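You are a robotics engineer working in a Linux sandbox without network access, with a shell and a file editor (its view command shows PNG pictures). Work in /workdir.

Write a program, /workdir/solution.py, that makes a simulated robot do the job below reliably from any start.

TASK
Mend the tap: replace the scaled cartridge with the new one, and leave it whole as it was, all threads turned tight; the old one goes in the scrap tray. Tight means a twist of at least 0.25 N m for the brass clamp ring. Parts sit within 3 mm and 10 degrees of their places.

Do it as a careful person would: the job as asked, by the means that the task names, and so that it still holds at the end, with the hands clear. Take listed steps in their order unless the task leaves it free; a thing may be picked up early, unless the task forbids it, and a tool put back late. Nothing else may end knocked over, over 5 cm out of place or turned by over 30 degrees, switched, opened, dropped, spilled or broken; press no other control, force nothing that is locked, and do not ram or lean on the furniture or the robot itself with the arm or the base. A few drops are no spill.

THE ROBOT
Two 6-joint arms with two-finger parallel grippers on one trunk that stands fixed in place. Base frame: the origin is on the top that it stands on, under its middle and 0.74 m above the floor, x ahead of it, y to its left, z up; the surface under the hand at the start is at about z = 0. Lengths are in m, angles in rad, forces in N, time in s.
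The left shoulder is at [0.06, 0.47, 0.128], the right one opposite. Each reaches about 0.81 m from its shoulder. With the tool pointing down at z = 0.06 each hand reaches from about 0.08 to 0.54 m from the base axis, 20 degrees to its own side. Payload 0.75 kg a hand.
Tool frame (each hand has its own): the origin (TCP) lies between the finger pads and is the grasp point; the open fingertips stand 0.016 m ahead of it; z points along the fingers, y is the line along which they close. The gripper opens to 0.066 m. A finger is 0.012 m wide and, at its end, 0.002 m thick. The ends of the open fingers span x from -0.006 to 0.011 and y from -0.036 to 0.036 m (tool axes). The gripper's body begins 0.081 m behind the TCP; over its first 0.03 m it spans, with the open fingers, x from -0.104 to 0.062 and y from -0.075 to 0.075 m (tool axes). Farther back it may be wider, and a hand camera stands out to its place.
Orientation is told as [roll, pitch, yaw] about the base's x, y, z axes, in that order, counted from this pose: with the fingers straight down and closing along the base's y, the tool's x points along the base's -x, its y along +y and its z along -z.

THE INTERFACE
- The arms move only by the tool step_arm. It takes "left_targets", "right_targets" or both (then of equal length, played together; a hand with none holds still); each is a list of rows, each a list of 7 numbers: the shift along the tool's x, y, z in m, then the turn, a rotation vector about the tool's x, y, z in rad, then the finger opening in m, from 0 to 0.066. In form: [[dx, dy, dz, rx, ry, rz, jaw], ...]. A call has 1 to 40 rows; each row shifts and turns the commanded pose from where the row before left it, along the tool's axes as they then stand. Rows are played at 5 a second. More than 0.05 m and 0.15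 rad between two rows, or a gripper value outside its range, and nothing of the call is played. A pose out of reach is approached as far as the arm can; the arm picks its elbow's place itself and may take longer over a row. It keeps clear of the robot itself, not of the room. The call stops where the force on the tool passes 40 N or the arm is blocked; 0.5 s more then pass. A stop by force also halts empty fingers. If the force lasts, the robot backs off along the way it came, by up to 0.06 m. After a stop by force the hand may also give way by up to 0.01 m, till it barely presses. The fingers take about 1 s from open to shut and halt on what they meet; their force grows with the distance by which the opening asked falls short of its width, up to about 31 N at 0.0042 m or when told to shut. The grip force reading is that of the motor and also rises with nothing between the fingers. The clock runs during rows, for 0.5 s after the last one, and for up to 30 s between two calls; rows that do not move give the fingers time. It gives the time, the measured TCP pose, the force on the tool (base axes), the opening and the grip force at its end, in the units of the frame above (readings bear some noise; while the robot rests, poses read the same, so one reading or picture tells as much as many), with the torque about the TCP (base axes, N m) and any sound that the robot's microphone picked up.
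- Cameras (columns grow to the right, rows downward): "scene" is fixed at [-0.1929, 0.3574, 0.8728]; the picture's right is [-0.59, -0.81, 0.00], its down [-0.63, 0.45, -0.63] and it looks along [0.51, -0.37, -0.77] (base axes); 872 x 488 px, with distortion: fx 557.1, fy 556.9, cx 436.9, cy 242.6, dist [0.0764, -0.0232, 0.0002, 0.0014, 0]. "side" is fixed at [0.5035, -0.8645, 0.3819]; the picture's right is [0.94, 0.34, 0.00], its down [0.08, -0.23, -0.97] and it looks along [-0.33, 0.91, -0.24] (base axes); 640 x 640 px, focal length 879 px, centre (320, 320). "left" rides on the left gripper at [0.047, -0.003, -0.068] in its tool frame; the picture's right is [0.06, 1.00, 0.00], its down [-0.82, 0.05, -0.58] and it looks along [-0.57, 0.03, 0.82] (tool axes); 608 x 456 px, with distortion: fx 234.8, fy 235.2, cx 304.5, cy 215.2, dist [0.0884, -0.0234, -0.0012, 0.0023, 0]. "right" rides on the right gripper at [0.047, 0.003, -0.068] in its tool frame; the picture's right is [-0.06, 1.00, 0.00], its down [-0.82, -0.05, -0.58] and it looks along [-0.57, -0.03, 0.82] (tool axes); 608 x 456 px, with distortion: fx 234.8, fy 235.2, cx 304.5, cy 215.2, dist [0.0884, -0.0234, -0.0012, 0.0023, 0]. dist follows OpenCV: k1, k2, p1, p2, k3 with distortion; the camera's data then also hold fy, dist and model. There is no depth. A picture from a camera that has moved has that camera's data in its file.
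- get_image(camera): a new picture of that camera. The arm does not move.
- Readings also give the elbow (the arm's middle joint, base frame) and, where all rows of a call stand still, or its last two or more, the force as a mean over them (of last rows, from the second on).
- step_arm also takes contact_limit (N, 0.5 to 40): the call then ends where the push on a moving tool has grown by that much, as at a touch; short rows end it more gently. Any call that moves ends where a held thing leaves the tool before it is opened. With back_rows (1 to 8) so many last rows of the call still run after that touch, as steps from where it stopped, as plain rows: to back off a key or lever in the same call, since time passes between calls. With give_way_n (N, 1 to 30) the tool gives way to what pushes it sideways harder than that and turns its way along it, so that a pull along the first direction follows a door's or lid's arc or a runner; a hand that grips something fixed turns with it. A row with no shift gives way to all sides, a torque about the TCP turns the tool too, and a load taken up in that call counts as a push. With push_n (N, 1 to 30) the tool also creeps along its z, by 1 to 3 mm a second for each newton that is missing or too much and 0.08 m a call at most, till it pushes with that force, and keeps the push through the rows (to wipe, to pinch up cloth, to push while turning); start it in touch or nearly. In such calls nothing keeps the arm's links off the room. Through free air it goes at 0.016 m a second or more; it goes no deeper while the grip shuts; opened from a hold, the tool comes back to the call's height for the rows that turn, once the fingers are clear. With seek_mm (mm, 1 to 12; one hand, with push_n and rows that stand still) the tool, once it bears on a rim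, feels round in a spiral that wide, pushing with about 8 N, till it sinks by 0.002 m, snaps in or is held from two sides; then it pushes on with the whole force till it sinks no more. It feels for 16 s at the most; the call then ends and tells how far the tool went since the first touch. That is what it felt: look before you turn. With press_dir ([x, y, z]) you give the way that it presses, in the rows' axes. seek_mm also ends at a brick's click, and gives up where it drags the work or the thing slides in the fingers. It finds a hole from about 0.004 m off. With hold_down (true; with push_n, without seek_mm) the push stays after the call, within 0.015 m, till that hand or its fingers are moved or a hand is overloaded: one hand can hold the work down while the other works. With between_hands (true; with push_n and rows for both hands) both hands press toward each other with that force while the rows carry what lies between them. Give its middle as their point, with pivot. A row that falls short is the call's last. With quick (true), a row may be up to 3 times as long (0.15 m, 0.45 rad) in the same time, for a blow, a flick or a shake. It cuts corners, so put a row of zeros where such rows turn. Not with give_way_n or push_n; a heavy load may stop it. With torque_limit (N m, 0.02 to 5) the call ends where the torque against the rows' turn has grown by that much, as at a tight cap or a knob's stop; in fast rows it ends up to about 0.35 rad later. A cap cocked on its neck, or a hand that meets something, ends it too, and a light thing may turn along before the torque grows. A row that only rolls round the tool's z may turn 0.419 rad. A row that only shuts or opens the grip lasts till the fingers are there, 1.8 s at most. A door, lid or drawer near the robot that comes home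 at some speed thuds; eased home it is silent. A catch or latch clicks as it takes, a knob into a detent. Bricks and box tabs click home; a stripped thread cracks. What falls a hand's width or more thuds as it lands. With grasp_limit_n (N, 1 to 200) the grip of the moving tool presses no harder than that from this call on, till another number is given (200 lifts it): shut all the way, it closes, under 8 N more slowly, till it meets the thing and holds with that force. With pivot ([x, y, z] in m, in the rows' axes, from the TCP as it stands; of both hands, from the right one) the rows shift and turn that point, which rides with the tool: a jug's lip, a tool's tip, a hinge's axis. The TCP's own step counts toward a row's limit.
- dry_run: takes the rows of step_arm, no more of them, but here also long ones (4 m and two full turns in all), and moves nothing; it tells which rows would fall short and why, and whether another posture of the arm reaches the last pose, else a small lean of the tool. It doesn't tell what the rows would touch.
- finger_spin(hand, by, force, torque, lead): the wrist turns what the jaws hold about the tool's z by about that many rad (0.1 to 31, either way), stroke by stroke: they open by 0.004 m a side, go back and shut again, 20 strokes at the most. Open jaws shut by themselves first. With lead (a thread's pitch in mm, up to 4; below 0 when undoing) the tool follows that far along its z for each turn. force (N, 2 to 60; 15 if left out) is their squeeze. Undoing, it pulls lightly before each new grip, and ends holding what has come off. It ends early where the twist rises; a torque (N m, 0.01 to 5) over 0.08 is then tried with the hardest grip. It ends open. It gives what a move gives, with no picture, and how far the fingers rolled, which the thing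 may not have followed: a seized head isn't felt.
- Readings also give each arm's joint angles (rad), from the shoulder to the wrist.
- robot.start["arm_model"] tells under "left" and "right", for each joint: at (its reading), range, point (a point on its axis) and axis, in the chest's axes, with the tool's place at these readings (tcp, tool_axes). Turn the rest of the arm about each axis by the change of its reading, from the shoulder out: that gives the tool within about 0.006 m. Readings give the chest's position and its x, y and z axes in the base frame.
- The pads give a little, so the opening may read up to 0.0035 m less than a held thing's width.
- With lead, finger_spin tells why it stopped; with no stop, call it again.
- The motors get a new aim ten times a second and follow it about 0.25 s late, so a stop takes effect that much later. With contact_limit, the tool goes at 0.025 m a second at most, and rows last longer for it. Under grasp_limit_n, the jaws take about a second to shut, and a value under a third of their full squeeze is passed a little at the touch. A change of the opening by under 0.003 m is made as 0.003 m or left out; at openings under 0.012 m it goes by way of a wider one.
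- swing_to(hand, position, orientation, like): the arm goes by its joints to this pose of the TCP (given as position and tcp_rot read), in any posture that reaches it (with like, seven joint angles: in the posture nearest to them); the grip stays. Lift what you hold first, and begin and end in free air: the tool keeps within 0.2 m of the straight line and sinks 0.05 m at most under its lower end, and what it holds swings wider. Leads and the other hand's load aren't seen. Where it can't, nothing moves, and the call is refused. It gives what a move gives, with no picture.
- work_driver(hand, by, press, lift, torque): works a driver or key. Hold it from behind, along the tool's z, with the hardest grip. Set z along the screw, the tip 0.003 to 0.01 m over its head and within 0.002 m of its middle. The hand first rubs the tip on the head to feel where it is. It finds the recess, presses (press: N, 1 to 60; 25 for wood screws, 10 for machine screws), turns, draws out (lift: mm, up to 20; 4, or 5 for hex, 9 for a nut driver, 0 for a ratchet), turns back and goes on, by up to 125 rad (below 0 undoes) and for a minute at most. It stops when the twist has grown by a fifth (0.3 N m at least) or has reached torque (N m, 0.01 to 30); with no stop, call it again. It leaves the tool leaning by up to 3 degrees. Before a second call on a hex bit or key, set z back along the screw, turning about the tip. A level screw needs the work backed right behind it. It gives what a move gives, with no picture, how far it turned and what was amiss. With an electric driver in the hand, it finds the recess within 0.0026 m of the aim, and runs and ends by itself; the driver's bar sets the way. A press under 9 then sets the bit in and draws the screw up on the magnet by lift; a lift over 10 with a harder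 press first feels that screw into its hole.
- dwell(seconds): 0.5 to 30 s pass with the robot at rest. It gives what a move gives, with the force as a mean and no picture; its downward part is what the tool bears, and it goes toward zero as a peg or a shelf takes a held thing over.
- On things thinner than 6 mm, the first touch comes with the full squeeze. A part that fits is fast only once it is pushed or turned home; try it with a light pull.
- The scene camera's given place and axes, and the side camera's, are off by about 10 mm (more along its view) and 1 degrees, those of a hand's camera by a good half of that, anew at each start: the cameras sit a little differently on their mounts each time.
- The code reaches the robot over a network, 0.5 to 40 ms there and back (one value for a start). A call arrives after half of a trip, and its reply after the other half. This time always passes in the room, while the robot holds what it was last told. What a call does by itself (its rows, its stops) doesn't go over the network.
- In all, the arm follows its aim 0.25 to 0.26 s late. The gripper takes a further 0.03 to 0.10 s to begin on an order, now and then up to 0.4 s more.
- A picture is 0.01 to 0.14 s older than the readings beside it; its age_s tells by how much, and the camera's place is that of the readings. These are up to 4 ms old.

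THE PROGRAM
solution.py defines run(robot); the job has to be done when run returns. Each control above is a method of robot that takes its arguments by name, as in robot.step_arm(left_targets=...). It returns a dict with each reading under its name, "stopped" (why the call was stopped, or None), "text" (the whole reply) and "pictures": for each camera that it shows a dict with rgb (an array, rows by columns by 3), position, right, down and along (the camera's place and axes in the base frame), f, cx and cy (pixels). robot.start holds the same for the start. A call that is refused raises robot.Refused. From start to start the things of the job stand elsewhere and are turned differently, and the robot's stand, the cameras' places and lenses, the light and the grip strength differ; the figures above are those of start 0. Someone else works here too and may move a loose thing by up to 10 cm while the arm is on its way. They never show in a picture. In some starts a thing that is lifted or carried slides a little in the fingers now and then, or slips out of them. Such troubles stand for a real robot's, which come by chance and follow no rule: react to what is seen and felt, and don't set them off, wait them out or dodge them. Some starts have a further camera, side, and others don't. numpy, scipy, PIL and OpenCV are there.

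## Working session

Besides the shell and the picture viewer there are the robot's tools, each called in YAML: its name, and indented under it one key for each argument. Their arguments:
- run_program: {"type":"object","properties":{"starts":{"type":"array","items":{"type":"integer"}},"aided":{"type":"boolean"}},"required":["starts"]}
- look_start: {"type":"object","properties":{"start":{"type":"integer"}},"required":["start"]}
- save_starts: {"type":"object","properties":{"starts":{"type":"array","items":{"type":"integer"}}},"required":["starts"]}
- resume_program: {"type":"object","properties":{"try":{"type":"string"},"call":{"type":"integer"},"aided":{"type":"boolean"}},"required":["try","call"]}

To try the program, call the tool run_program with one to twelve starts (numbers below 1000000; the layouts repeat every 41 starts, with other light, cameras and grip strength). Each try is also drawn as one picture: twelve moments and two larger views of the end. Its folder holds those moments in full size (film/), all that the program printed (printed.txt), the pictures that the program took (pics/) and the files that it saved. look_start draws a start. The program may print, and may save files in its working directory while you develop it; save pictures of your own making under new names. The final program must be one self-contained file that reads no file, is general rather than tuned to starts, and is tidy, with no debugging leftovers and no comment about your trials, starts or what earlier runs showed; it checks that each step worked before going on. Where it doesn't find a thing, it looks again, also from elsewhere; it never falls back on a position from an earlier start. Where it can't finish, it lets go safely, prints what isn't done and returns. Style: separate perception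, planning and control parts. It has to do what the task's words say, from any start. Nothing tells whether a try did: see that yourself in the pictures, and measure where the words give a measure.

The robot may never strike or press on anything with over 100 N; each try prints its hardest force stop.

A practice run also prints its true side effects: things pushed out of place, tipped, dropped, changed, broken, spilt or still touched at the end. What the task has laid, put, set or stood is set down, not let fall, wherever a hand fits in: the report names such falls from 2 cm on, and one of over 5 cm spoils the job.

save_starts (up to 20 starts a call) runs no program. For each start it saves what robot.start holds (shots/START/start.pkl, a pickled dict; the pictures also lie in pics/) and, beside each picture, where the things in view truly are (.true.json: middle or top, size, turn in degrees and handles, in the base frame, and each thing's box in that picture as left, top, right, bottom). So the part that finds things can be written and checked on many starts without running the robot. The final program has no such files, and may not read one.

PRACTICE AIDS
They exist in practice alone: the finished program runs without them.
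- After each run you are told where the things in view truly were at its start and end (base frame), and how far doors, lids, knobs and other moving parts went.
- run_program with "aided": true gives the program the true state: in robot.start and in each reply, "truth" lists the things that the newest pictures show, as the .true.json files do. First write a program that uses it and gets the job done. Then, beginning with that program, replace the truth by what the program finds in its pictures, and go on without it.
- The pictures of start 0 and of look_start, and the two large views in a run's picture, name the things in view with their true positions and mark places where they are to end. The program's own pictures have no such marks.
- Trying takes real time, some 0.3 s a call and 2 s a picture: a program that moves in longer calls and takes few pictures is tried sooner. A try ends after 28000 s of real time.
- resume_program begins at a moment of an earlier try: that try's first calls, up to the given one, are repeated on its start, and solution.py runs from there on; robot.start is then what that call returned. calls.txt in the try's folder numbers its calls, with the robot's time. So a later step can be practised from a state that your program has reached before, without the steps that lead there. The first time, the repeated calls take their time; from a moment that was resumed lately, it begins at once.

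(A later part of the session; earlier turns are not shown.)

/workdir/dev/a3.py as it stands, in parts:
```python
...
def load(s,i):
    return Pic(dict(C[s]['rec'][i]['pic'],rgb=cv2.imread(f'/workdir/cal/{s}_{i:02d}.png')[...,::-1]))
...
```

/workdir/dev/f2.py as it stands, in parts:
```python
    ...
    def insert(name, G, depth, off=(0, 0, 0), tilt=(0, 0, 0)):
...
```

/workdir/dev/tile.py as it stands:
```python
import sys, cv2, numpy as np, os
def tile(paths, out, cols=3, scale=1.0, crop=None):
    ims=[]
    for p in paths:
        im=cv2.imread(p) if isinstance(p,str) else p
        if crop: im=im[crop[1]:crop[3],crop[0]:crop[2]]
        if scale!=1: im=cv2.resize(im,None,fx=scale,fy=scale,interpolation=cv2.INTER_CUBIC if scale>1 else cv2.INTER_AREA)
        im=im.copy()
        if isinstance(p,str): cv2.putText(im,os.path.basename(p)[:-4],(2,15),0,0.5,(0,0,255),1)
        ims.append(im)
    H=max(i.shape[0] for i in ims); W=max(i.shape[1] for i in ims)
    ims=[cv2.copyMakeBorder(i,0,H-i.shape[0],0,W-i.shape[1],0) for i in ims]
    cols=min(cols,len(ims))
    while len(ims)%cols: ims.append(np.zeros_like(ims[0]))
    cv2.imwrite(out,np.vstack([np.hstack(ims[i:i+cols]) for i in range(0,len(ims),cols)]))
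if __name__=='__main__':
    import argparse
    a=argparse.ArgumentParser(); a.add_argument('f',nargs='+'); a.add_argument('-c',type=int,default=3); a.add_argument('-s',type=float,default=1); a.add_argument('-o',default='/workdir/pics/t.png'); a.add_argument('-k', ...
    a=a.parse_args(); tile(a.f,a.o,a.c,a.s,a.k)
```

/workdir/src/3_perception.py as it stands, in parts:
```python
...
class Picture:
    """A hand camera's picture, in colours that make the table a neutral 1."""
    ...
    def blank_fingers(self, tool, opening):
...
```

run_program:
  starts: [0,9,36,14]
  aided: true

```text
start 0: the program ran to its end; ended at 395 s after 329 calls; force stops 0; side effects: none; picture: runs/015_start0/film.png
truly, at the start (base frame, m): spare basin tap middle [0.226, 0.099, 0.055], turned -75.0 degrees; new cartridge middle [0.302, 0.354, 0.042], turned -153.0 degrees; chrome dome middle [0.245, 0.105, 0.117], turned -75.0 degrees; chrome lever middle [0.207, 0.094, 0.15], turned -75.0 degrees; scrap top [0.244, -0.141, 0.004], turned -81.0 degrees; cartridge board middle [0.257, 0.362, 0.004], turned -61.0 degrees; tap leaflet middle [0.527, 0.162, 0.133], turned -81.0 degrees; blue shorts middle [0.539, -0.299, 0.033], its own corners (two of the hem, then the upper outer ends) [[0.493, -0.289, 0.001], [0.502, -0.419, 0.001], [0.607, -0.417, 0.006], [0.632, -0.269, 0.002]], the middle of its top edge [0.559, -0.375, 0.001], 18% lying open
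truly, at the end (base frame, m): spare basin tap middle [0.226, 0.1, 0.055], turned -74.0 degrees; new cartridge middle [0.302, 0.354, 0.042], turned -153.0 degrees; brass clamp ring middle [0.245, 0.106, 0.113], turned 130.0 degrees; chrome dome middle [0.304, 0.52, 0.019], turned 11.0 degrees; chrome lever middle [0.096, 0.237, 0.012], turned -173.0 degrees; scaled cartridge middle [0.246, 0.104, 0.118], turned -74.0 degrees; scrap top [0.244, -0.141, 0.004], turned -81.0 degrees; scrap tray middle [0.244, -0.141, 0.018], turned -81.0 degrees; tap leaflet middle [0.527, 0.162, 0.133], turned -81.0 degrees; cartridge board middle [0.257, 0.362, 0.004], turned -61.0 degrees; blue shorts middle [0.539, -0.299, 0.033], its own corners (two of the hem, then the upper outer ends) [[0.493, -0.289, 0.001], [0.502, -0.419, 0.001], [0.607, -0.417, 0.006], [0.632, -0.269, 0.002]], the middle of its top edge [0.559, -0.375, 0.001], 18% lying open
truly, parts that move: iron heat dial turns from 0 (shut) to 270 (open) degrees: 0 at the start, 0 to 0 on the way, 0 at the end

start 9: the program ran to its end; ended at 409 s after 342 calls; force stops 0; side effects: none; picture: runs/015_start9/film.png
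truly, at the start (base frame, m): spare basin tap middle [0.237, 0.085, 0.055], turned -62.0 degrees; new cartridge middle [0.376, 0.266, 0.034], turned -84.0 degrees; chrome dome middle [0.254, 0.095, 0.117], turned -62.0 degrees; chrome lever middle [0.219, 0.076, 0.15], turned -62.0 degrees; scrap top [0.262, -0.243, 0.004], turned -81.0 degrees; cartridge board middle [0.281, 0.382, 0.004], turned -84.0 degrees; scrap tray middle [0.262, -0.243, 0.018], turned -81.0 degrees; tap leaflet middle [0.559, 0.105, 0.133], turned -83.0 degrees; blue shorts middle [0.539, -0.299, 0.033], its own corners (two of the hem, then the upper outer ends) [[0.493, -0.289, 0.001], [0.502, -0.419, 0.001], [0.607, -0.417, 0.006], [0.632, -0.269, 0.002]], the middle of its top edge [0.559, -0.375, 0.001], 18% lying open
truly, at the end (base frame, m): spare basin tap middle [0.237, 0.085, 0.055], turned -61.0 degrees; new cartridge middle [0.376, 0.266, 0.034], turned -84.0 degrees; brass clamp ring middle [0.254, 0.095, 0.113], turned 141.0 degrees; chrome dome middle [0.298, 0.527, 0.019], turned 20.0 degrees; chrome lever middle [0.112, 0.164, 0.009], turned 9.0 degrees; scaled cartridge middle [0.255, 0.093, 0.118], turned -61.0 degrees; scrap top [0.262, -0.243, 0.004], turned -81.0 degrees; tap leaflet middle [0.559, 0.105, 0.133], turned -83.0 degrees; cartridge board middle [0.281, 0.382, 0.004], turned -84.0 degrees; scrap tray middle [0.262, -0.243, 0.018], turned -81.0 degrees; blue shorts middle [0.539, -0.299, 0.033], its own corners (two of the hem, then the upper outer ends) [[0.493, -0.289, 0.001], [0.502, -0.419, 0.001], [0.607, -0.417, 0.006], [0.632, -0.269, 0.002]], the middle of its top edge [0.559, -0.375, 0.001], 18% lying open

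start 36: the program ran to its end; ended at 400 s after 336 calls; force stops 0; side effects: none; picture: runs/015_start36/film.png
truly, at the start (base frame, m): spare basin tap middle [0.197, -0.07, 0.055], turned -142.0 degrees; new cartridge middle [0.277, 0.297, 0.042], turned 103.0 degrees; chrome dome middle [0.21, -0.086, 0.117], turned -142.0 degrees; chrome lever middle [0.185, -0.055, 0.15], turned -142.0 degrees; scrap top [0.334, -0.335, 0.004], turned -76.0 degrees; scrap tray middle [0.334, -0.335, 0.018], turned -76.0 degrees; cartridge board middle [0.311, 0.231, 0.004], turned -100.0 degrees; blue shorts middle [0.539, -0.399, 0.033], its own corners (two of the hem, then the upper outer ends) [[0.493, -0.389, 0.001], [0.502, -0.519, 0.001], [0.607, -0.517, 0.006], [0.632, -0.369, 0.002]], the middle of its top edge [0.559, -0.475, 0.001], 18% lying open; tap leaflet middle [0.561, -0.066, 0.133], turned -89.0 degrees
truly, at the end (base frame, m): spare basin tap middle [0.198, -0.072, 0.055], turned -143.0 degrees; new cartridge middle [0.277, 0.297, 0.042], turned 103.0 degrees; brass clamp ring middle [0.21, -0.088, 0.113], turned 59.0 degrees; chrome dome middle [0.302, -0.518, 0.019], turned 168.0 degrees; chrome lever middle [0.105, -0.161, 0.012], turned 172.0 degrees; scaled cartridge middle [0.208, -0.089, 0.118], turned -143.0 degrees; scrap top [0.334, -0.335, 0.004], turned -76.0 degrees; scrap tray middle [0.334, -0.335, 0.018], turned -76.0 degrees; tap leaflet middle [0.561, -0.066, 0.133], turned -89.0 degrees; cartridge board middle [0.311, 0.231, 0.004], turned -100.0 degrees; iron heat dial middle [0.145, 0.784, 0.218], turned to 0.0 degrees (shut 0.0, open 270.0); iron middle [0.14, 0.77, 0.215], turned 70.0 degrees
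truly, parts that move: iron heat dial turns from 0 (shut) to 270 (open) degrees: 0 at the start, 0 to 0 on the way, 0 at the end

start 14: the program ran to its end; ended at 403 s after 337 calls; force stops 0; side effects: none; picture: runs/015_start14/film.png
truly, at the start (base frame, m): spare basin tap middle [0.293, -0.04, 0.055], turned -132.0 degrees; new cartridge middle [0.259, 0.317, 0.042], turned -11.0 degrees; chrome dome middle [0.308, -0.053, 0.117], turned -132.0 degrees; chrome lever middle [0.278, -0.026, 0.15], turned -132.0 degrees; scrap top [0.288, -0.361, 0.004], turned -79.0 degrees; scrap tray middle [0.288, -0.361, 0.018], turned -79.0 degrees; cartridge board middle [0.242, 0.26, 0.004], turned -64.0 degrees; tap leaflet middle [0.547, -0.021, 0.133], turned -91.0 degrees; blue shorts middle [0.539, -0.399, 0.033], its own corners (two of the hem, then the upper outer ends) [[0.493, -0.389, 0.001], [0.502, -0.519, 0.001], [0.607, -0.517, 0.006], [0.632, -0.369, 0.002]], the middle of its top edge [0.559, -0.475, 0.001], 18% lying open
truly, at the end (base frame, m): spare basin tap middle [0.291, -0.041, 0.055], turned -132.0 degrees; new cartridge middle [0.259, 0.317, 0.042], turned -11.0 degrees; brass clamp ring middle [0.306, -0.054, 0.113], turned 68.0 degrees; chrome dome middle [0.295, -0.522, 0.019], turned 169.0 degrees; chrome lever middle [0.104, -0.161, 0.009], turned 172.0 degrees; scaled cartridge middle [0.305, -0.056, 0.118], turned -132.0 degrees; scrap top [0.288, -0.361, 0.004], turned -79.0 degrees; tap leaflet middle [0.547, -0.021, 0.133], turned -91.0 degrees; scrap tray middle [0.288, -0.361, 0.018], turned -79.0 degrees; cartridge board middle [0.242, 0.26, 0.004], turned -64.0 degrees; iron heat dial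 middle [0.145, 0.784, 0.218], turned to 0.0 degrees (shut 0.0, open 270.0); iron middle [0.14, 0.77, 0.215], turned 70.0 degrees; blue shorts middle [0.539, -0.399, 0.033], its own corners (two of the hem, then the upper outer ends) [[0.493, -0.389, 0.001], [0.502, -0.519, 0.001], [0.607, -0.517, 0.006], [0.632, -0.369, 0.002]], the middle of its top edge [0.559, -0.475, 0.001], 18% lying open
truly, parts that move: iron heat dial turns from 0 (shut) to 270 (open) degrees: 0 at the start, 0 to 0 on the way, 0 at the end
```

```bash
cd /workdir; cut -c1-170 runs/015_start0/dev.txt
```

```text
#18 left mount 0.93 [0.83, 0.74, 0.3, 0.81, 0.82, 0.82, 0.84] offsets [ 0.    0.13 -0.17 -0.59  0.95  1.84] tap err [-2.7 -0.7  0. ] mm [0.  0.  0.8] deg 6
#18 chrome lever
#28   at           [0.5 0.2 0.4] [-0.1 -0.2 -0.1] w 0.066 Fz -6.3
#31   gripped      [0.1 0.2 0.5] [-0.2 -0.1  0.1] w 0.041 Fz 0.9
#33   pull 0       [-0.  -0.1  0.1] [ 0. -0.  0.] w 0.041 Fz -17.8
#34   pull 3       [ 0.5 -0.   3.3] [-0.  -0.2  0. ] w 0.041 Fz -9.4
#35   pull 6       [0.5 0.2 5.3] [-0.  -0.1  0. ] w 0.0409 Fz -9.0
#36   pull 9       [0.5 0.4 8.9] [-0.1  0.   0. ] w 0.0409 Fz -8.8
#37     chrome lever [0.208, 0.094, 0.159] yaw -75.0 tilt 0 z [0.147, 0.171] | spare basin tap [0.226, 0.1, 0.055] yaw -75.0 tilt 0 z [0.0, 0.11]
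#42     chrome lever [0.208, 0.094, 0.18] yaw -74.0 tilt 0 z [0.168, 0.192] | spare basin tap [0.226, 0.1, 0.055] yaw -75.0 tilt 0 z [0.0, 0.11]
#48   over (0, 0, 0)(0, 0, 0) [ 0.6 -0.4 19.1] [-0.  -0.2  0. ] w 0.041 Fz -6.1
#49   in           [-0.   0.  11.7] [ 0.2 -0.3  0.3] w 0.041 Fz 3.6
#50   in F0        [0.  0.1 8.6] [-0.2 -0.1 -0.2] w 0.041 Fz 4.8
#51   in F0        [-0.2 -0.   5.9] [ 0.  -0.1  0.3] w 0.0409 Fz 4.0
#52   in F0        [0.1 0.1 2.8] [ 0.1 -0.   0.1] w 0.0409 Fz 4.3
#53   in F0        [ 0.5 -0.   1. ] [ 0.1 -0.2  0.1] w 0.0409 Fz 9.7
#54   in F0        [ 0.5 -0.   1. ] [ 0.1 -0.2  0.1] w 0.0409 Fz 10.7
#55   in F6        [ 0.4 -0.   0.8] [-0.1 -0.2  0.2] w 0.0409 Fz 17.0
#57     chrome lever [0.207, 0.094, 0.151] yaw -74.0 tilt 0 z [0.139, 0.163]
#58   pull 0       [-0.2 -0.5  1.5] [-0.1 -0.1  0.2] w 0.0409 Fz -6.9
#59   pull 3       [0.3 0.2 4.3] [ 0.1 -0.1  0.2] w 0.0409 Fz -6.1
#60   pull 6       [0.3 0.4 7.6] [ 0.1 -0.  -0.1] w 0.0409 Fz -1.3
#61     chrome lever [0.208, 0.094, 0.158] yaw -75.0 tilt 0 z [0.145, 0.17] | spare basin tap [0.226, 0.099, 0.055] yaw -75.0 tilt 0 z [0.0, 0.11]
#66     chrome lever [0.208, 0.094, 0.181] yaw -75.0 tilt 0 z [0.168, 0.193] | spare basin tap [0.226, 0.099, 0.055] yaw -75.0 tilt 0 z [0.0, 0.11]
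#69   over (1.5, 0, 0)(0, 0, 0) [ 1.4  0.3 18.2] [ 0.1  0.  -0.1] w 0.0409 Fz -6.9
#70   in           [ 1.3  0.9 11.9] [ 0.2  0.1 -0.2] w 0.0409 Fz 14.2
#71   in F0        [ 1.1  1.  11.8] [ 0.2 -0.   0. ] w 0.0409 Fz 18.1
#72   in F6        [ 0.9  0.8 11.7] [ 0.2 -0.2  0. ] w 0.0409 Fz 22.3
#73   in F12       [-0.1 -0.1  0.8] [-0.1  1.   0. ] w 0.041 Fz 13.7
#74   in F12       [-0.2 -0.   1. ] [ 0.1 -0.3  0. ] w 0.041 Fz 13.8
#76     chrome lever [0.208, 0.094, 0.151] yaw -75.0 tilt 0 z [0.139, 0.163]
#77   pull 0       [ 0.2 -0.   2.5] [ 0.1 -0.   0.2] w 0.041 Fz -6.5
#78   pull 3       [0.5 0.4 5.1] [-0.1  0.1  0.1] w 0.0409 Fz -7.3
#79   pull 6       [ 0.8  0.4 10.9] [0.  0.1 0.1] w 0.0409 Fz -10.4
#80     chrome lever [0.208, 0.094, 0.161] yaw -74.0 tilt 0 z [0.149, 0.173] | spare basin tap [0.226, 0.099, 0.055] yaw -75.0 tilt 0 z [0.0, 0.11]
#84     chrome lever [0.208, 0.095, 0.177] yaw -75.0 tilt 4 z [0.161, 0.194] | spare basin tap [0.226, 0.099, 0.055] yaw -75.0 tilt 0 z [0.0, 0.11]
#94 chrome dome
#106   at           [-0.2  0.   0.3] [-0.1 -0.   0.1] w 0.0659 Fz -1.5
#109   gripped      [-0.3  0.6  0.4] [-0.1 -0.   0.1] w 0.0565 Fz -0.8
#111   pull 0       [-0.4 -0.2  2. ] [0.  0.1 0. ] w 0.0565 Fz -7.4
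#112   pull 3       [-0.2 -0.3  4.6] [ 0.  -0.1  0. ] w 0.0565 Fz -7.7
#113   pull 6       [1.  0.  7.7] [ 0.  -0.2  0.4] w 0.0565 Fz -6.6
#114     chrome dome [0.246, 0.104, 0.124] yaw -74.0 tilt 0 z [0.106, 0.143] | spare basin tap [0.226, 0.099, 0.055] yaw -75.0 tilt 0 z [0.0, 0.11]
#122     chrome dome [0.245, 0.104, 0.183] yaw -75.0 tilt 0 z [0.164, 0.202] | spare basin tap [0.226, 0.099, 0.055] yaw -75.0 tilt 0 z [0.0, 0.11]
#128   over (0, 0, 0)(0, 0, 0) [-1.3 -0.6 30.8] [-0.1  0.2  0.2] w 0.0565 Fz -5.2
#129   in           [ 0.6  0.3 24. ] [0.  0.2 0.2] w 0.0565 Fz 4.8
#130   in F0        [ 0.6  0.2 20.3] [ 0.   0.1 -0.1] w 0.0565 Fz 1.4
#131   in F0        [ 0.5  0.5 16.3] [ 0.2 -0.2 -0.1] w 0.0565 Fz 6.0
#132   in F0        [ 0.1 -0.  12.2] [-0.1 -0.1  0. ] w 0.0565 Fz 5.1
#133   in F0        [-0.2 -0.3  7.4] [-0.  -0.2  0. ] w 0.0565 Fz 6.3
#134   in F0        [-0.  -0.1  2.3] [ 0.1 -0.2  0. ] w 0.0565 Fz 6.1
#135   in F0        [ 0.1 -0.2  0.9] [ 0.1 -0.2  0.2] w 0.0565 Fz 10.2
#136   in F0        [ 0.2 -0.1  0.9] [ 0.1 -0.2  0.2] w 0.0565 Fz 11.9
#137   in F6        [-0.2 -0.  -0.2] [-0.  -0.3  0.2] w 0.0565 Fz 20.2
#139     chrome dome [0.245, 0.105, 0.117] yaw -74.0 tilt 0 z [0.098, 0.136]
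#140   pull 0       [-0.1 -0.1 -0.1] [0.  0.1 0.2] w 0.0565 Fz -6.4
#141   pull 3       [-0.2 -0.   0. ] [0.  0.1 0.1] w 0.0565 Fz -16.4
#142   pull 6       [0.9 0.4 6.3] [ 0.1 -0.3  0. ] w 0.0565 Fz -8.3
#143     chrome dome [0.246, 0.104, 0.123] yaw -74.0 tilt 0 z [0.104, 0.142] | spare basin tap [0.226, 0.1, 0.055] yaw -74.0 tilt 0 z [0.0, 0.11]
#146     chrome dome [0.245, 0.105, 0.182] yaw -74.0 tilt 0 z [0.163, 0.201] | spare basin tap [0.226, 0.1, 0.055] yaw -74.0 tilt 0 z [0.0, 0.11]
#150   over (2, 0, 0)(0, 0, 0) [ 2.  -0.1 33. ] [ 0.  -0.1  0.3] w 0.0565 Fz 2.9
#151   in           [ 1.6 -0.  25.1] [ 0.   0.3 -0.1] w 0.0565 Fz 8.2
#152   in F0        [ 1.4  0.  20.4] [0.  0.1 0. ] w 0.0565 Fz 6.4
#153   in F0        [ 1.3  0.2 15.8] [0.  0.1 0.1] w 0.0565 Fz 6.6
#154   in F0        [ 1.   0.  11.2] [0.  0.1 0.1] w 0.0565 Fz 7.0
#155   in F0        [0.8 0.1 6.2] [0.  0.1 0.1] w 0.0565 Fz 6.8
#156   in F0        [0.6 0.2 1.8] [0.  0.2 0.2] w 0.0565 Fz 11.4
#157   in F0        [ 0.5 -0.   0.9] [0.1 0.1 0. ] w 0.0565 Fz 15.4
#158   in F6        [ 0.  -0.2 -0.3] [0.1 0.2 0.1] w 0.0565 Fz 20.9
#160     chrome dome [0.245, 0.105, 0.117] yaw -74.0 tilt 2 z [0.097, 0.136]
#161   pull 0       [-0.  -0.1 -0.1] [0.  0.2 0.1] w 0.0565 Fz -17.7
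#162   pull 3       [1.2 0.2 4.7] [0.1 0.1 0.1] w 0.0565 Fz -7.5
#163   pull 6       [-0.6 -0.1  9.5] [ 0.1 -0.3  0.1] w 0.0565 Fz -6.8
#164     chrome dome [0.245, 0.105, 0.127] yaw -74.0 tilt 1 z [0.107, 0.146] | spare basin tap [0.226, 0.1, 0.055] yaw -74.0 tilt 0 z [0.0, 0.11]
#168     chrome dome [0.245, 0.105, 0.182] yaw -74.0 tilt 1 z [0.162, 0.201] | spare basin tap [0.226, 0.1, 0.055] yaw -74.0 tilt 0 z [0.0, 0.11]
#178 brass clamp ring
#185   at           [ 0.1 -0.2  0.4] [ 0.  -0.1  0. ] w 0.066 Fz 3.5
#188   gripped      [-0.1  1.   0.4] [0.2 0.  0. ] w 0.0502 Fz -0.3
#190   undo 0.7 -0.12
#191   undo 0.54 -0.08
#192   undo 0.56 -0.07
#193   undo 0.85 -0.06
#194   undo 0.47 -0.05
#195   undo 0.85 -0.08
#196   stroke       [0. 0. 0.] [0. 0. 0.] w 0.0502 Fz 5.5
#197     brass clamp ring [0.245, 0.105, 0.114] yaw -111.0 tilt 0 z [0.102, 0.126] | spare basin tap [0.226, 0.1, 0.055] yaw -74.0 tilt 0 z [0.0, 0.11]
#206   stroke       [-0.3  0.7  2.1] [-0.  -0.  -0.9] w 0.0494 Fz -4.1
#207     brass clamp ring [0.245, 0.105, 0.115] yaw -149.0 tilt 0 z [0.103, 0.127] | spare basin tap [0.226, 0.1, 0.055] yaw -74.0 tilt 0 z [0.0, 0.11]
#213   stroke       [0.  0.4 4.3] [ 0.1 -0.2 -1. ] w 0.0485 Fz -4.3
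#214     brass clamp ring [0.245, 0.105, 0.117] yaw 173.0 tilt 0 z [0.105, 0.129] | spare basin tap [0.226, 0.1, 0.055] yaw -74.0 tilt 0 z [0.0, 0.11]
#222   stroke       [-0.5  0.4  4.6] [ 0.1  0.1 -0.6] w 0.0491 Fz -0.3
#223     brass clamp ring [0.245, 0.106, 0.118] yaw 138.0 tilt 0 z [0.105, 0.13] | spare basin tap [0.226, 0.1, 0.055] yaw -74.0 tilt 0 z [0.0, 0.11]
#224   pull 0       [-0.5 -0.2  1.5] [-0.   0.1  0.5] w 0.0491 Fz -8.3
#225   pull 3       [-0.1 -0.2  5.1] [-0.1  0.1  0.1] w 0.0491 Fz -9.0
#226   pull 6       [ 0.4 -0.  11.8] [-0.  -0.5  0. ] w 0.0491 Fz -9.4
#227     brass clamp ring [0.245, 0.105, 0.129] yaw 137.0 tilt 1 z [0.117, 0.142] | spare basin tap [0.226, 0.1, 0.055] yaw -74.0 tilt 0 z [0.0, 0.11]
#232     brass clamp ring [0.245, 0.105, 0.177] yaw 137.0 tilt 0 z [0.165, 0.189] | spare basin tap [0.226, 0.1, 0.055] yaw -74.0 tilt 0 z [0.0, 0.11]
#236   on           [ 0.5  0.1 -0.1] [ 0.  -0.1 -0. ] w 0.0488 Fz 4.6
#237   do up 0 0 z 4.0 -0.49 0.08 79.2
#238   do up 0 1 z 3.6 -0.7 0.06 -1.6
#239   do up 0 2 z 3.3 -0.48 0.09 -82.8
#240   do up 0 3 z 2.9 -0.03 0.06 -164.3
#241     brass clamp ring [0.245, 0.106, 0.116] yaw 176.0 tilt 0 z [0.104, 0.128] | spare basin tap [0.226, 0.1, 0.055] yaw -74.0 tilt 0 z [0.0, 0.11]
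#250   do up 1 0 z 5.7 -0.07 0.08 79.5
#251   do up 1 1 z 5.3 -0.4 0.07 -1.2
#252   do up 1 2 z 4.8 -0.39 0.1 -82.2
#253   do up 1 3 z 4.6 -0.54 0.1 -163.0
#254     brass clamp ring [0.245, 0.106, 0.115] yaw -147.0 tilt 0 z [0.103, 0.127] | spare basin tap [0.226, 0.1, 0.055] yaw -74.0 tilt 0 z [0.0, 0.11]
#267   do up 2 0 z 2.4 -0.49 0.05 79.8
#268   do up 2 1 z 1.9 -0.39 0.05 -1.3
#269   do up 2 2 z 1.4 -0.28 0.02 -82.4
#270   do up 2 3 z 1.1 -0.6 0.05 -163.1
#271     brass clamp ring [0.245, 0.106, 0.113] yaw -112.0 tilt 0 z [0.101, 0.125] | spare basin tap [0.226, 0.1, 0.055] yaw -74.0 tilt 0 z [0.0, 0.11]
#279   do up 3 0 z 1.5 -0.16 0.06 79.6
#280 STOP step_arm stopped in row 9 (left hand): the torque grew by the amount asked; the commanded pose is now the measured one []
#281   do up 3 1 z 1.2 -0.35 0.02 42.4
#282 STOP step_arm stopped in row 4 (left hand): the torque grew by the amount asked; the commanded pose is now the measured one []
#283   do up 3 2 z 0.7 0.01 -0.02 29.3
#284 STOP step_arm stopped in row 3 (left hand): the torque grew by the amount asked; the commanded pose is now the measured one []
#285   do up 3 3 z 0.7 -0.06 -0.05 26.6
#286     brass clamp ring [0.245, 0.106, 0.113] yaw 130.0 tilt 0 z [0.101, 0.125] | spare basin tap [0.226, 0.1, 0.055] yaw -74.0 tilt 0 z [0.0, 0.11]
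#289 STOP step_arm None ['left hand out of reach, approached as far as the arm can: row 8 (row 8: joint 6 at its end (1 is at the shoulder); short by 0.001 m and 0.367 ra
#298 STOP step_arm stopped in row 3 (left hand): the torque grew by the amount asked; the commanded pose is now the measured one []
#299   do up 4 0 z -3.8 0.01 -0.04 148.2
#300 STOP step_arm stopped in row 3 (left hand): the torque grew by the amount asked; the commanded pose is now the measured one []
#301   do up 4 1 z -4.1 -0.26 -0.03 145.4
#302 STOP step_arm stopped in row 3 (left hand): the torque grew by the amount asked; the commanded pose is now the measured one []
#303   do up 4 2 z -4.3 -0.18 0.03 142.8
#304 STOP step_arm stopped in row 3 (left hand): the torque grew by the amount asked; the commanded pose is now the measured one []
#305   do up 4 3 z -4.4 -0.06 0.06 141.1
#306     brass clamp ring [0.245, 0.106, 0.113] yaw 130.0 tilt 0 z [0.101, 0.125] | spare basin tap [0.226, 0.1, 0.055] yaw -74.0 tilt 0 z [0.0, 0.11]
#309 STOP step_arm None ['left hand out of reach, approached as far as the arm can: row 2 (row 2: joint 6 at its end (1 is at the shoulder); short by 0.001 m and 0.157 ra
#319   tighten -1.4 0.29 159.7
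#320   tighten -1.32 0.25 158.1
#321   tighten -0.42 0.07 155.7
#322   tighten -1.12 0.26 154.9
#323   tighten -1.11 0.29 153.4
#324   tighten -1.31 0.26 152.1
#325   tighten -1.22 0.25 150.5
#326   tighten -1.09 0.26 148.9
#327     brass clamp ring [0.245, 0.106, 0.113] yaw 130.0 tilt 0 z [0.101, 0.125] | spare basin tap [0.226, 0.1, 0.055] yaw -74.0 tilt 0 z [0.0, 0.11]
```

```bash
cd /workdir; for s in 9 36 14; do echo == $s; grep -E "mount|undo|do up 3|do up 4|tighten|STOP|MOVED|Error" runs/015_start$s/dev.txt | cut -c1-110 | awk '{printf "%s | ", $0} NR%3==0{print ""}' | sed 's/  */ /g; s/STOP step_arm stopped in row/ST/g; s/hand): the torque grew by the amount asked; the commanded[a-z ]*//g'; echo; done; python - <<'E'
import pickle
L=pickle.load(open('/workdir/runs/015_start0/log.pkl','rb'))
for i in list(range(277,292))+list(range(306,329)):
    n,a,r=L[i]
    if n!='get_image': print(i,n,len(a.get('left_targets',[])),r['left_position'],r['left_width'],r['left_finger_force'],r['left_moment'],r['left_ft_force'],[l for l in r['text'].split('\n') if not l.startswith(('left_','right_','chest','time','stopped','left j'))])
E
```

```text
== 9
#18 left mount 0.9 [0.79, 0.72, 0.61, 0.79, 0.75, 0.8, 0.82] offsets [-0. -0.11 -0.02 3.18 0.03 -0.99] tap | #191 undo 0.67 -0.06 | #192 undo 0.4 -0.03 | 
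#193 undo 0.72 -0.04 | #194 undo 0.61 -0.04 | #195 undo 0.77 0.0 | 
#196 undo 0.47 -0.04 | #292 do up 3 0 z 2.0 -0.38 0.1 81.9 | #293 ST 9 (left | 
#294 do up 3 1 z 1.8 -0.11 0.0 43.0 | #295 ST 3 (left | #296 do up 3 2 z 1.8 -0.33 0.02 40.7 | 
#297 ST 2 (left | #298 do up 3 3 z 1.8 -0.08 -0.01 39.2 | #302 STOP step_arm None ['left hand out of reach, approached as far as the arm can: row 7 (row 7: joint 6 at i | 
#313 ST 3 (left | #314 do up 4 0 z 0.3 0.0 0.0 160.9 | #315 ST 3 (left | 
#316 do up 4 1 z 0.2 -0.13 0.06 159.3 | #317 ST 3 (left | #318 do up 4 2 z 0.2 0.0 0.02 158.1 | 
#319 ST 3 (left | #320 do up 4 3 z 0.0 -0.11 0.03 157.2 | #324 STOP step_arm None ['left hand out of reach, approached as far as the arm can: row 1 (row 1: joint 6 at i | 
#332 tighten -1.56 0.39 163.3 | #333 tighten -2.36 0.6 162.6 | #334 tighten -2.79 0.67 161.5 | 
#335 tighten -2.96 0.75 160.1 | #336 tighten -3.28 0.85 159.0 | #337 tighten -3.85 1.02 158.0 | 
#338 tighten -3.68 1.01 156.4 | #339 tighten -3.62 0.93 154.8 | 
== 36
#18 right mount 0.93 [0.81, 0.76, 0.81, 0.8, 0.77, 0.81, 0.83] offsets [-0. -0.02 0.17 -0.7 -0.21 1.87] t | #195 undo -0.82 -0.11 | #196 undo -0.67 -0.11 | 
#197 undo -0.57 -0.13 | #198 undo -0.65 -0.13 | #199 undo -0.36 -0.11 | 
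#200 undo -0.88 -0.11 | #287 do up 3 0 z 1.3 0.87 0.05 -83.5 | #288 ST 10 (right | 
#289 do up 3 1 z 0.8 0.11 0.01 -38.4 | #290 ST 3 (right | #291 do up 3 2 z 0.8 0.11 0.03 -36.2 | 
#292 ST 3 (right | #293 do up 3 3 z 0.9 0.11 0.04 -34.9 | #297 STOP step_arm None ['right hand out of reach, approached as far as the arm can: row 7 (row 7: joint 6 at | 
#308 ST 3 (right | #309 do up 4 0 z -0.6 0.12 0.02 -158.6 | #310 ST 3 (right | 
#311 do up 4 1 z -0.8 0.04 0.01 -155.8 | #312 ST 3 (right | #313 do up 4 2 z -0.9 0.12 0.07 -153.6 | 
#314 ST 3 (right | #315 do up 4 3 z -1.1 0.25 0.07 -152.5 | #319 STOP step_arm None ['right hand out of reach, approached as far as the arm can: row 2 (row 2: joint 6 at | 
#326 tighten 0.88 0.25 -163.1 | #327 tighten 1.17 0.33 -161.9 | #328 tighten 1.61 0.35 -160.9 | 
#329 tighten 1.7 0.45 -159.4 | #330 tighten 1.94 0.44 -158.2 | #331 tighten 1.91 0.54 -156.6 | 
#332 tighten 2.17 0.59 -155.4 | #333 tighten 2.65 0.7 -154.4 | 
== 14
#18 right mount 0.95 [0.8, 0.74, 0.8, 0.8, 0.82, 0.8, 0.85] offsets [ 0. -0.25 -0.04 1.47 -1.24 -2.84] tap | #187 undo -0.69 -0.13 | #188 undo -0.4 -0.07 | 
#189 undo -0.71 -0.11 | #190 undo -0.52 -0.12 | #191 undo -0.62 -0.08 | 
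#192 undo -0.6 -0.09 | #286 do up 3 0 z 2.2 0.31 0.08 -78.5 | #287 ST 10 (right | 
#288 do up 3 1 z 1.9 0.39 0.12 -36.2 | #289 ST 4 (right | #290 do up 3 2 z 1.6 0.29 -0.02 -23.9 | 
#291 ST 3 (right | #292 do up 3 3 z 1.5 0.26 -0.01 -21.1 | #296 STOP step_arm None ['right hand out of reach, approached as far as the arm can: row 8 (row 8: joint 6 at | 
#307 ST 3 (right | #308 do up 4 0 z -0.2 0.54 0.07 -156.4 | #309 ST 3 (right | 
#310 do up 4 1 z -0.0 0.05 0.02 -151.5 | #311 ST 3 (right | #312 do up 4 2 z 0.0 0.29 0.08 -149.9 | 
#313 ST 3 (right | #314 do up 4 3 z 0.4 0.36 0.1 -145.6 | #318 STOP step_arm None ['right hand out of reach, approached as far as the arm can: row 2 (row 2: joint 6 at | 
#327 tighten 1.4 0.34 -159.3 | #328 tighten 0.36 0.08 -156.8 | #329 tighten 0.99 0.22 -155.9 | 
#330 tighten 1.49 0.35 -154.9 | #331 tighten 1.26 0.22 -153.2 | #332 tighten 1.19 0.24 -151.6 | 
#333 tighten 1.87 0.44 -150.8 | #334 tighten 2.04 0.45 -149.5 | 
277 step_arm 2 [0.2441, 0.104, 0.1243] 0.0502 30.9 [0.42, -0.04, -0.01] [1.6, -4.7, -0.2] []
278 step_arm 2 [0.244, 0.104, 0.1242] 0.0502 30.8 [0.38, 0.17, -0.04] [1.2, -4.3, 11.6] []
279 step_arm 15 [0.243, 0.1043, 0.1236] 0.0502 31.2 [-0.42, -0.29, 0.06] [-3.0, 4.9, 5.7] []
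280 step_arm 15 [0.2437, 0.1046, 0.1233] 0.0499 30.3 [0.03, 0.15, -0.22] [1.5, -0.7, 0.5] []
281 swing_to 0 [0.2437, 0.1046, 0.1233] 0.0499 30.2 [0.01, 0.08, 0.02] [-0.4, 0.3, 6.2] []
282 step_arm 15 [0.2435, 0.1048, 0.1228] 0.0486 26.5 [-0.04, 0.12, -0.35] [2.5, -1.6, 0.5] []
283 swing_to 0 [0.2435, 0.1049, 0.1228] 0.0486 26.3 [0.1, 0.12, -0.02] [-0.1, 1.3, 8.0] []
284 step_arm 15 [0.2435, 0.1048, 0.1228] 0.0486 26.2 [-0.38, 0.12, -0.52] [-1.1, 4.7, 0.2] []
285 swing_to 0 [0.2435, 0.1048, 0.1228] 0.0486 26.2 [-0.2, 0.16, -0.05] [-0.7, 0.8, 7.3] []
287 step_arm 2 [0.2435, 0.1048, 0.1228] 0.0486 26.5 [0.31, 0.55, -0.03] [0.7, -0.9, 7.0] []
288 step_arm 2 [0.2444, 0.1039, 0.1226] 0.0596 0.0 [0.23, 0.22, 0.01] [-1.7, 2.9, 0.5] []
289 step_arm 15 [0.2457, 0.1043, 0.1226] 0.0596 0.0 [0.33, 0.06, -0.04] [0.3, -1.6, 2.4] ['left hand out of reach, approached as far as the arm can: row 8 (row 8: joint 6 at its end (1 is at the shoulder); short by 0.001 m and 0.367 rad)']
290 swing_to 0 [0.246, 0.1041, 0.121] 0.0596 0.1 [-0.27, -0.06, 0.04] [-1.3, 2.2, 1.5] []
291 step_arm 4 [0.2446, 0.1026, 0.1208] 0.0596 0.1 [-0.04, 0.09, 0.07] [6.1, -9.7, -1.8] []
307 step_arm 2 [0.2431, 0.0995, 0.1178] 0.0487 27.0 [0.04, 0.07, 0.01] [1.6, -1.8, 1.0] []
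308 step_arm 2 [0.243, 0.0995, 0.1178] 0.0598 0.0 [-0.06, 0.0, -0.04] [0.6, -1.1, 0.6] []
309 step_arm 15 [0.2424, 0.0989, 0.1176] 0.0598 0.0 [0.09, 0.09, -0.03] [0.5, -1.6, 0.7] ['left hand out of reach, approached as far as the arm can: row 2 (row 2: joint 6 at its end (1 is at the shoulder); short by 0.001 m and 0.157 rad)']
310 swing_to 0 [0.2429, 0.0991, 0.1161] 0.0598 0.0 [-0.15, -0.07, -0.01] [-0.8, 1.1, 3.3] []
311 step_arm 4 [0.2438, 0.1033, 0.1188] 0.0598 0.1 [-0.35, -0.04, 0.07] [-1.2, 0.7, -8.2] []
312 step_arm 2 [0.2432, 0.1026, 0.1195] 0.0598 0.1 [0.35, 0.1, -0.02] [4.9, -7.9, -2.9] []
313 step_arm 2 [0.2429, 0.1026, 0.1213] 0.0598 0.1 [0.2, -0.04, 0.02] [5.2, -13.2, 0.1] []
314 step_arm 2 [0.2426, 0.1031, 0.1184] 0.0598 0.0 [-0.22, -0.14, 0.03] [-4.3, 8.9, -0.6] []
315 step_arm 2 [0.2435, 0.1035, 0.1207] 0.0598 0.1 [-0.13, 0.05, 0.0] [4.2, -9.6, -2.6] []
316 step_arm 2 [0.2433, 0.1027, 0.1203] 0.0598 0.1 [-0.2, -0.11, -0.01] [-0.2, -0.6, -1.6] []
317 step_arm 2 [0.2438, 0.1039, 0.1205] 0.0502 30.7 [0.05, -0.54, 0.0] [-0.1, -0.3, 0.1] []
318 step_arm 2 [0.2438, 0.1039, 0.1204] 0.0502 30.9 [0.43, 0.32, -0.01] [4.7, -8.0, 17.3] []
319 step_arm 1 [0.2438, 0.1039, 0.1203] 0.0502 31.2 [0.39, 0.21, 0.29] [2.8, -7.3, 16.9] []
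320 step_arm 1 [0.2438, 0.1037, 0.1196] 0.0502 31.0 [0.36, 0.15, 0.25] [2.6, -7.0, 15.2] []
321 step_arm 1 [0.2437, 0.1031, 0.1191] 0.0494 29.6 [0.33, 0.29, 0.07] [3.4, -7.6, 14.9] []
322 step_arm 1 [0.2436, 0.103, 0.119] 0.0494 28.8 [-0.15, -0.09, 0.26] [-2.5, 2.6, 4.1] []
323 step_arm 1 [0.2436, 0.1029, 0.1188] 0.0493 28.1 [-0.24, -0.09, 0.29] [-2.7, 2.6, 3.8] []
324 step_arm 1 [0.2435, 0.1029, 0.1186] 0.0491 28.0 [-0.35, -0.14, 0.26] [-2.3, 2.5, 4.7] []
325 step_arm 1 [0.2435, 0.1028, 0.1182] 0.049 27.4 [-0.38, -0.11, 0.25] [-2.6, 3.6, 5.6] []
326 step_arm 1 [0.2435, 0.1028, 0.118] 0.0487 26.9 [0.38, 0.12, 0.26] [3.7, -9.0, 15.0] []
328 step_arm 2 [0.2435, 0.1028, 0.118] 0.0487 26.4 [-0.39, -0.29, 0.01] [0.1, 2.0, -0.2] []
```

```bash
cd /workdir; for s in 9 36 14; do echo "== $s"; python - $s <<'E'
import sys,re
out=''
for l in open(f'/workdir/runs/015_start{sys.argv[1]}/dev.txt'):
    if 'do up' in l: break
    m=re.match(r'#\d+\s+(pull \d+|in F\d+|in|on|over.*?\)\(|gripped|stroke)[^\[]*\[\s*(\S+)\s+(\S+)\s+(\S+?)\s*\].* w (\S+)',l)
    if m:
        k=m.group(1)
        if k.startswith('over'): out+='\n   '+k[:-1]+f' {m.group(2)},{m.group(3)}:'
        elif k in('gripped','stroke'): out+=f' {k} {m.group(2)},{m.group(3)} w{m.group(5)}'
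        else: out+=f' {k.replace("pull ","P").replace("in ","")}={m.group(4)}'
    elif re.match(r'#\d+ (chrome|brass|TAP)',l): out+='\n'+l.strip()
    elif 'tilt' in l:
        t=re.findall(r'tilt (\d+)',l)
        if any(x!='0' for x in t): out+=f' [tilt {t}]'
print(out)
E
done
```

```text
== 9

#18 chrome lever gripped 0.3,0.5 w0.041 P0=0. P3=3.3 P6=6.7
   over (0, 0, 0) 0.3,0.3: in=10.8 F0=6.8 F0=4.2 F0=1.1 F0=1.1 F6=0.9 F12=-0.1 P0=-0.1 P3=-0.2 P6=-0.3 P9=11.3 [tilt ['2', '0']]
   over (1.5, 0, 0) 2.2,0.: in=6.9 F0=0.9 F0=0.8 F6=0.9 [tilt ['1']] P0=1.1 P3=3.5 P6=5.6 P9=15.9 [tilt ['2', '0']]
#96 chrome dome gripped 1.1,0.2 w0.0563 P0=-0. P3=6.1 [tilt ['1', '0']]
   over (0, 0, 0) 0.,-0.1: in=24.7 F0=20.1 F0=15.3 F0=10. F0=5.1 F0=1.9 F0=1.8 F6=0.8 F12=0.8 P0=0.8 P3=0.8 P6=0.8 P9=4.7 P12=14.5 [tilt ['1', '0']]
   over (2, 0, 0) 2.3,0.3: in=25.6 F0=24.6 F6=17.8 F6=17.6 F12=17.7 F18=17.4 [tilt ['14']] P0=20.7 [tilt ['15', '0']] [tilt ['15', '0']]
#175 brass clamp ring gripped 0.4,0.7 w0.0486 stroke 0.,0. w0.0486 stroke -0.4,0.5 w0.049 stroke -0.2,0.5 w0.0499 stroke 0.2,0.4 w0.0499 P0=1.8 P3=5.6 P6=11.6 [tilt ['1', '0']] [tilt ['1', '0']] on=-0.4
== 36

#18 chrome lever gripped 0.4,0.2 w0.041 P0=0. P3=4. P6=6.6
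   over (0, 0, 0) 0.2,0.: in=10.5 F0=6.5 F0=2.4 F0=1.1 F0=1.1 F6=1.1 F12=0.9 F18=-0.2 P0=-0. P3=0.1 P6=0.1 P9=8.1 [tilt ['1', '0']]
   over (1.5, 0, 0) 1.7,0.5: in=11.4 F0=7.7 F0=3.7 F0=1.1 F0=1.1 F6=0.9 F12=0.7 [tilt ['1']] P0=4.8 P3=10.4
#96 chrome dome gripped 0.3,0.3 w0.0565 P0=4.5 P3=7.9
   over (0, 0, 0) -0.2,-0.4: in=25.2 F0=20.9 F0=16.2 F0=12. F0=7.9 F0=3.2 F0=1.2 F0=1.2 F6=1. F12=0. P0=0.1 P3=0.2 P6=6.4 [tilt ['1', '0']]
   over (2, 0, 0) 1.6,-0.8: in=25.2 F0=20.8 F0=16.5 F0=12.9 F0=8.5 F0=4.1 F0=1.1 F0=1. F6=0.9 F12=0.1 P0=0.2 P3=0.2 P6=0.3 P9=7.6 [tilt ['1', '0']]
#181 brass clamp ring gripped -0.2,-0.5 w0.0486 stroke 0.,0. w0.0486 stroke 0.4,0.8 w0.0493 stroke 0.1,0.7 w0.05 stroke -1.,0.5 w0.049 [tilt ['1', '0']] P0=1.8 P3=5. P6=7.3 [tilt ['1', '0']] [tilt ['1', '0']] on=-0.4
== 14

#18 chrome lever gripped 0.1,-0.5 w0.0413 P0=0. P3=0. P6=3.2 P9=14.7 [tilt ['1', '0']]
   over (0, 0, 0) 0.4,0.: in=9.4 F0=7.9 F0=4.5 F0=1.2 F0=1.1 F6=1. F12=-0.2 F12=-0.2 P0=-0. P3=-0.1 P6=-0. P9=12.4 [tilt ['1', '0']]
   over (1.5, 0, 0) 1.8,0.2: in=10. F0=6.6 F0=2.8 F0=1.1 F0=1.1 F6=0.9 F12=1. [tilt ['1']] P0=3.2 P3=7.6
#90 chrome dome gripped 0.7,1.2 w0.0565 P0=4.2 P3=6.5
   over (0, 0, 0) 0.1,-0.1: in=25.8 F0=22.4 F0=17.6 F0=13.7 F0=10.2 F0=7.2 F0=2.7 F0=1. F0=1. F6=0.9 F12=1. P0=3.7 P3=6.7
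   over (2, 0, 0) 1.7,0.3: in=24.2 F0=20.5 F0=18.7 F0=15. F0=11.8 F0=8.6 F0=6.6 F0=4.4 F0=2.5 F0=1.3 F0=1.3 P0=4.9 P3=9.3
#169 brass clamp ring gripped -0.3,0.7 w0.05 stroke 0.,0. w0.05 stroke -1.,1. w0.0488 stroke -0.2,1.3 w0.0485 stroke 0.2,1.2 w0.0493 [tilt ['1', '0']] P0=2.1 P3=7.8 [tilt ['1', '0']] [tilt ['1', '0']] on=-0.4
```

```bash
cd /workdir; ls runs/015_start9/ | tr '\n' ' '; cat > dev/view.py <<'E'
import glob,pickle,time,sys
sys.path.insert(0,'/workdir/dev')
for f in sorted(glob.glob('/workdir/src/[1234]_*.py'))+['/workdir/dev/dbg.py']: exec(compile(open(f).read(),f,'exec'))
from tile import tile
def load(f,blank=True):
    d=pickle.load(open(f,'rb')); data,reading,opening=d['shot']
    p=Picture(data,d['tool']@d['mount'],d['colour'])
    if blank: p.blank_fingers(d['tool'],opening)
    d['opening']=opening
    return p,d
E
python - <<'E'
exec(open('/workdir/dev/view.py').read())
fs=sorted(glob.glob('/workdir/runs/015_start9/*.pkl'))
sel=[f for f in fs if any(k in f for k in ('above','gripped','parked'))]+[f for f in fs if 'lifted' in f][::3]+[[f for f in fs if 'lifted' in f][-1]]
print([f.split('/')[-1] for f in sel])
ims=[np.ascontiguousarray(load(f)[1]['shot'][0]['rgb'][:340,90:520,::-1]) for f in sel]
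tile(ims,'/workdir/pics/t.png',4)
E
```

```text
024_above.pkl 026_at.pkl 029_gripped.pkl 033_pulled.pkl 040_lifted.pkl 052_inserted.pkl 057_pulled.pkl 061_lifted.pkl 073_inserted.pkl 078_pulled.pkl 086_lifted.pkl 092_down.pkl 095_parked.pkl 103_above.pkl 110_at.pkl 113_gripped.pkl 116_pulled.pkl 119_lifted.pkl 132_inserted.pkl 138_pulled.pkl 145_lifted.pkl 155_inserted.pkl 157_pulled.pkl 165_lifted.pkl 171_down.pkl 174_parked.pkl 182_above.pkl 187_at.pkl 190_gripped.pkl 198_ring.pkl 210_ring.pkl 220_ring.pkl 230_ring.pkl 234_pulled.pkl 242_lifted.pkl 250_ring.pkl 264_ring.pkl 281_ring.pkl 299_ring.pkl 321_ring.pkl 340_ring.pkl calls.txt dev.txt film film.png log.pkl pics printed.txt solution.py ['024_above.pkl', '029_gripped.pkl', '095_parked.pkl', '103_above.pkl', '113_gripped.pkl', '174_parked.pkl', '182_above.pkl', '190_gripped.pkl', '040_lifted.pkl', '119_lifted.pkl', '242_lifted.pkl', '242_lifted.pkl']
```

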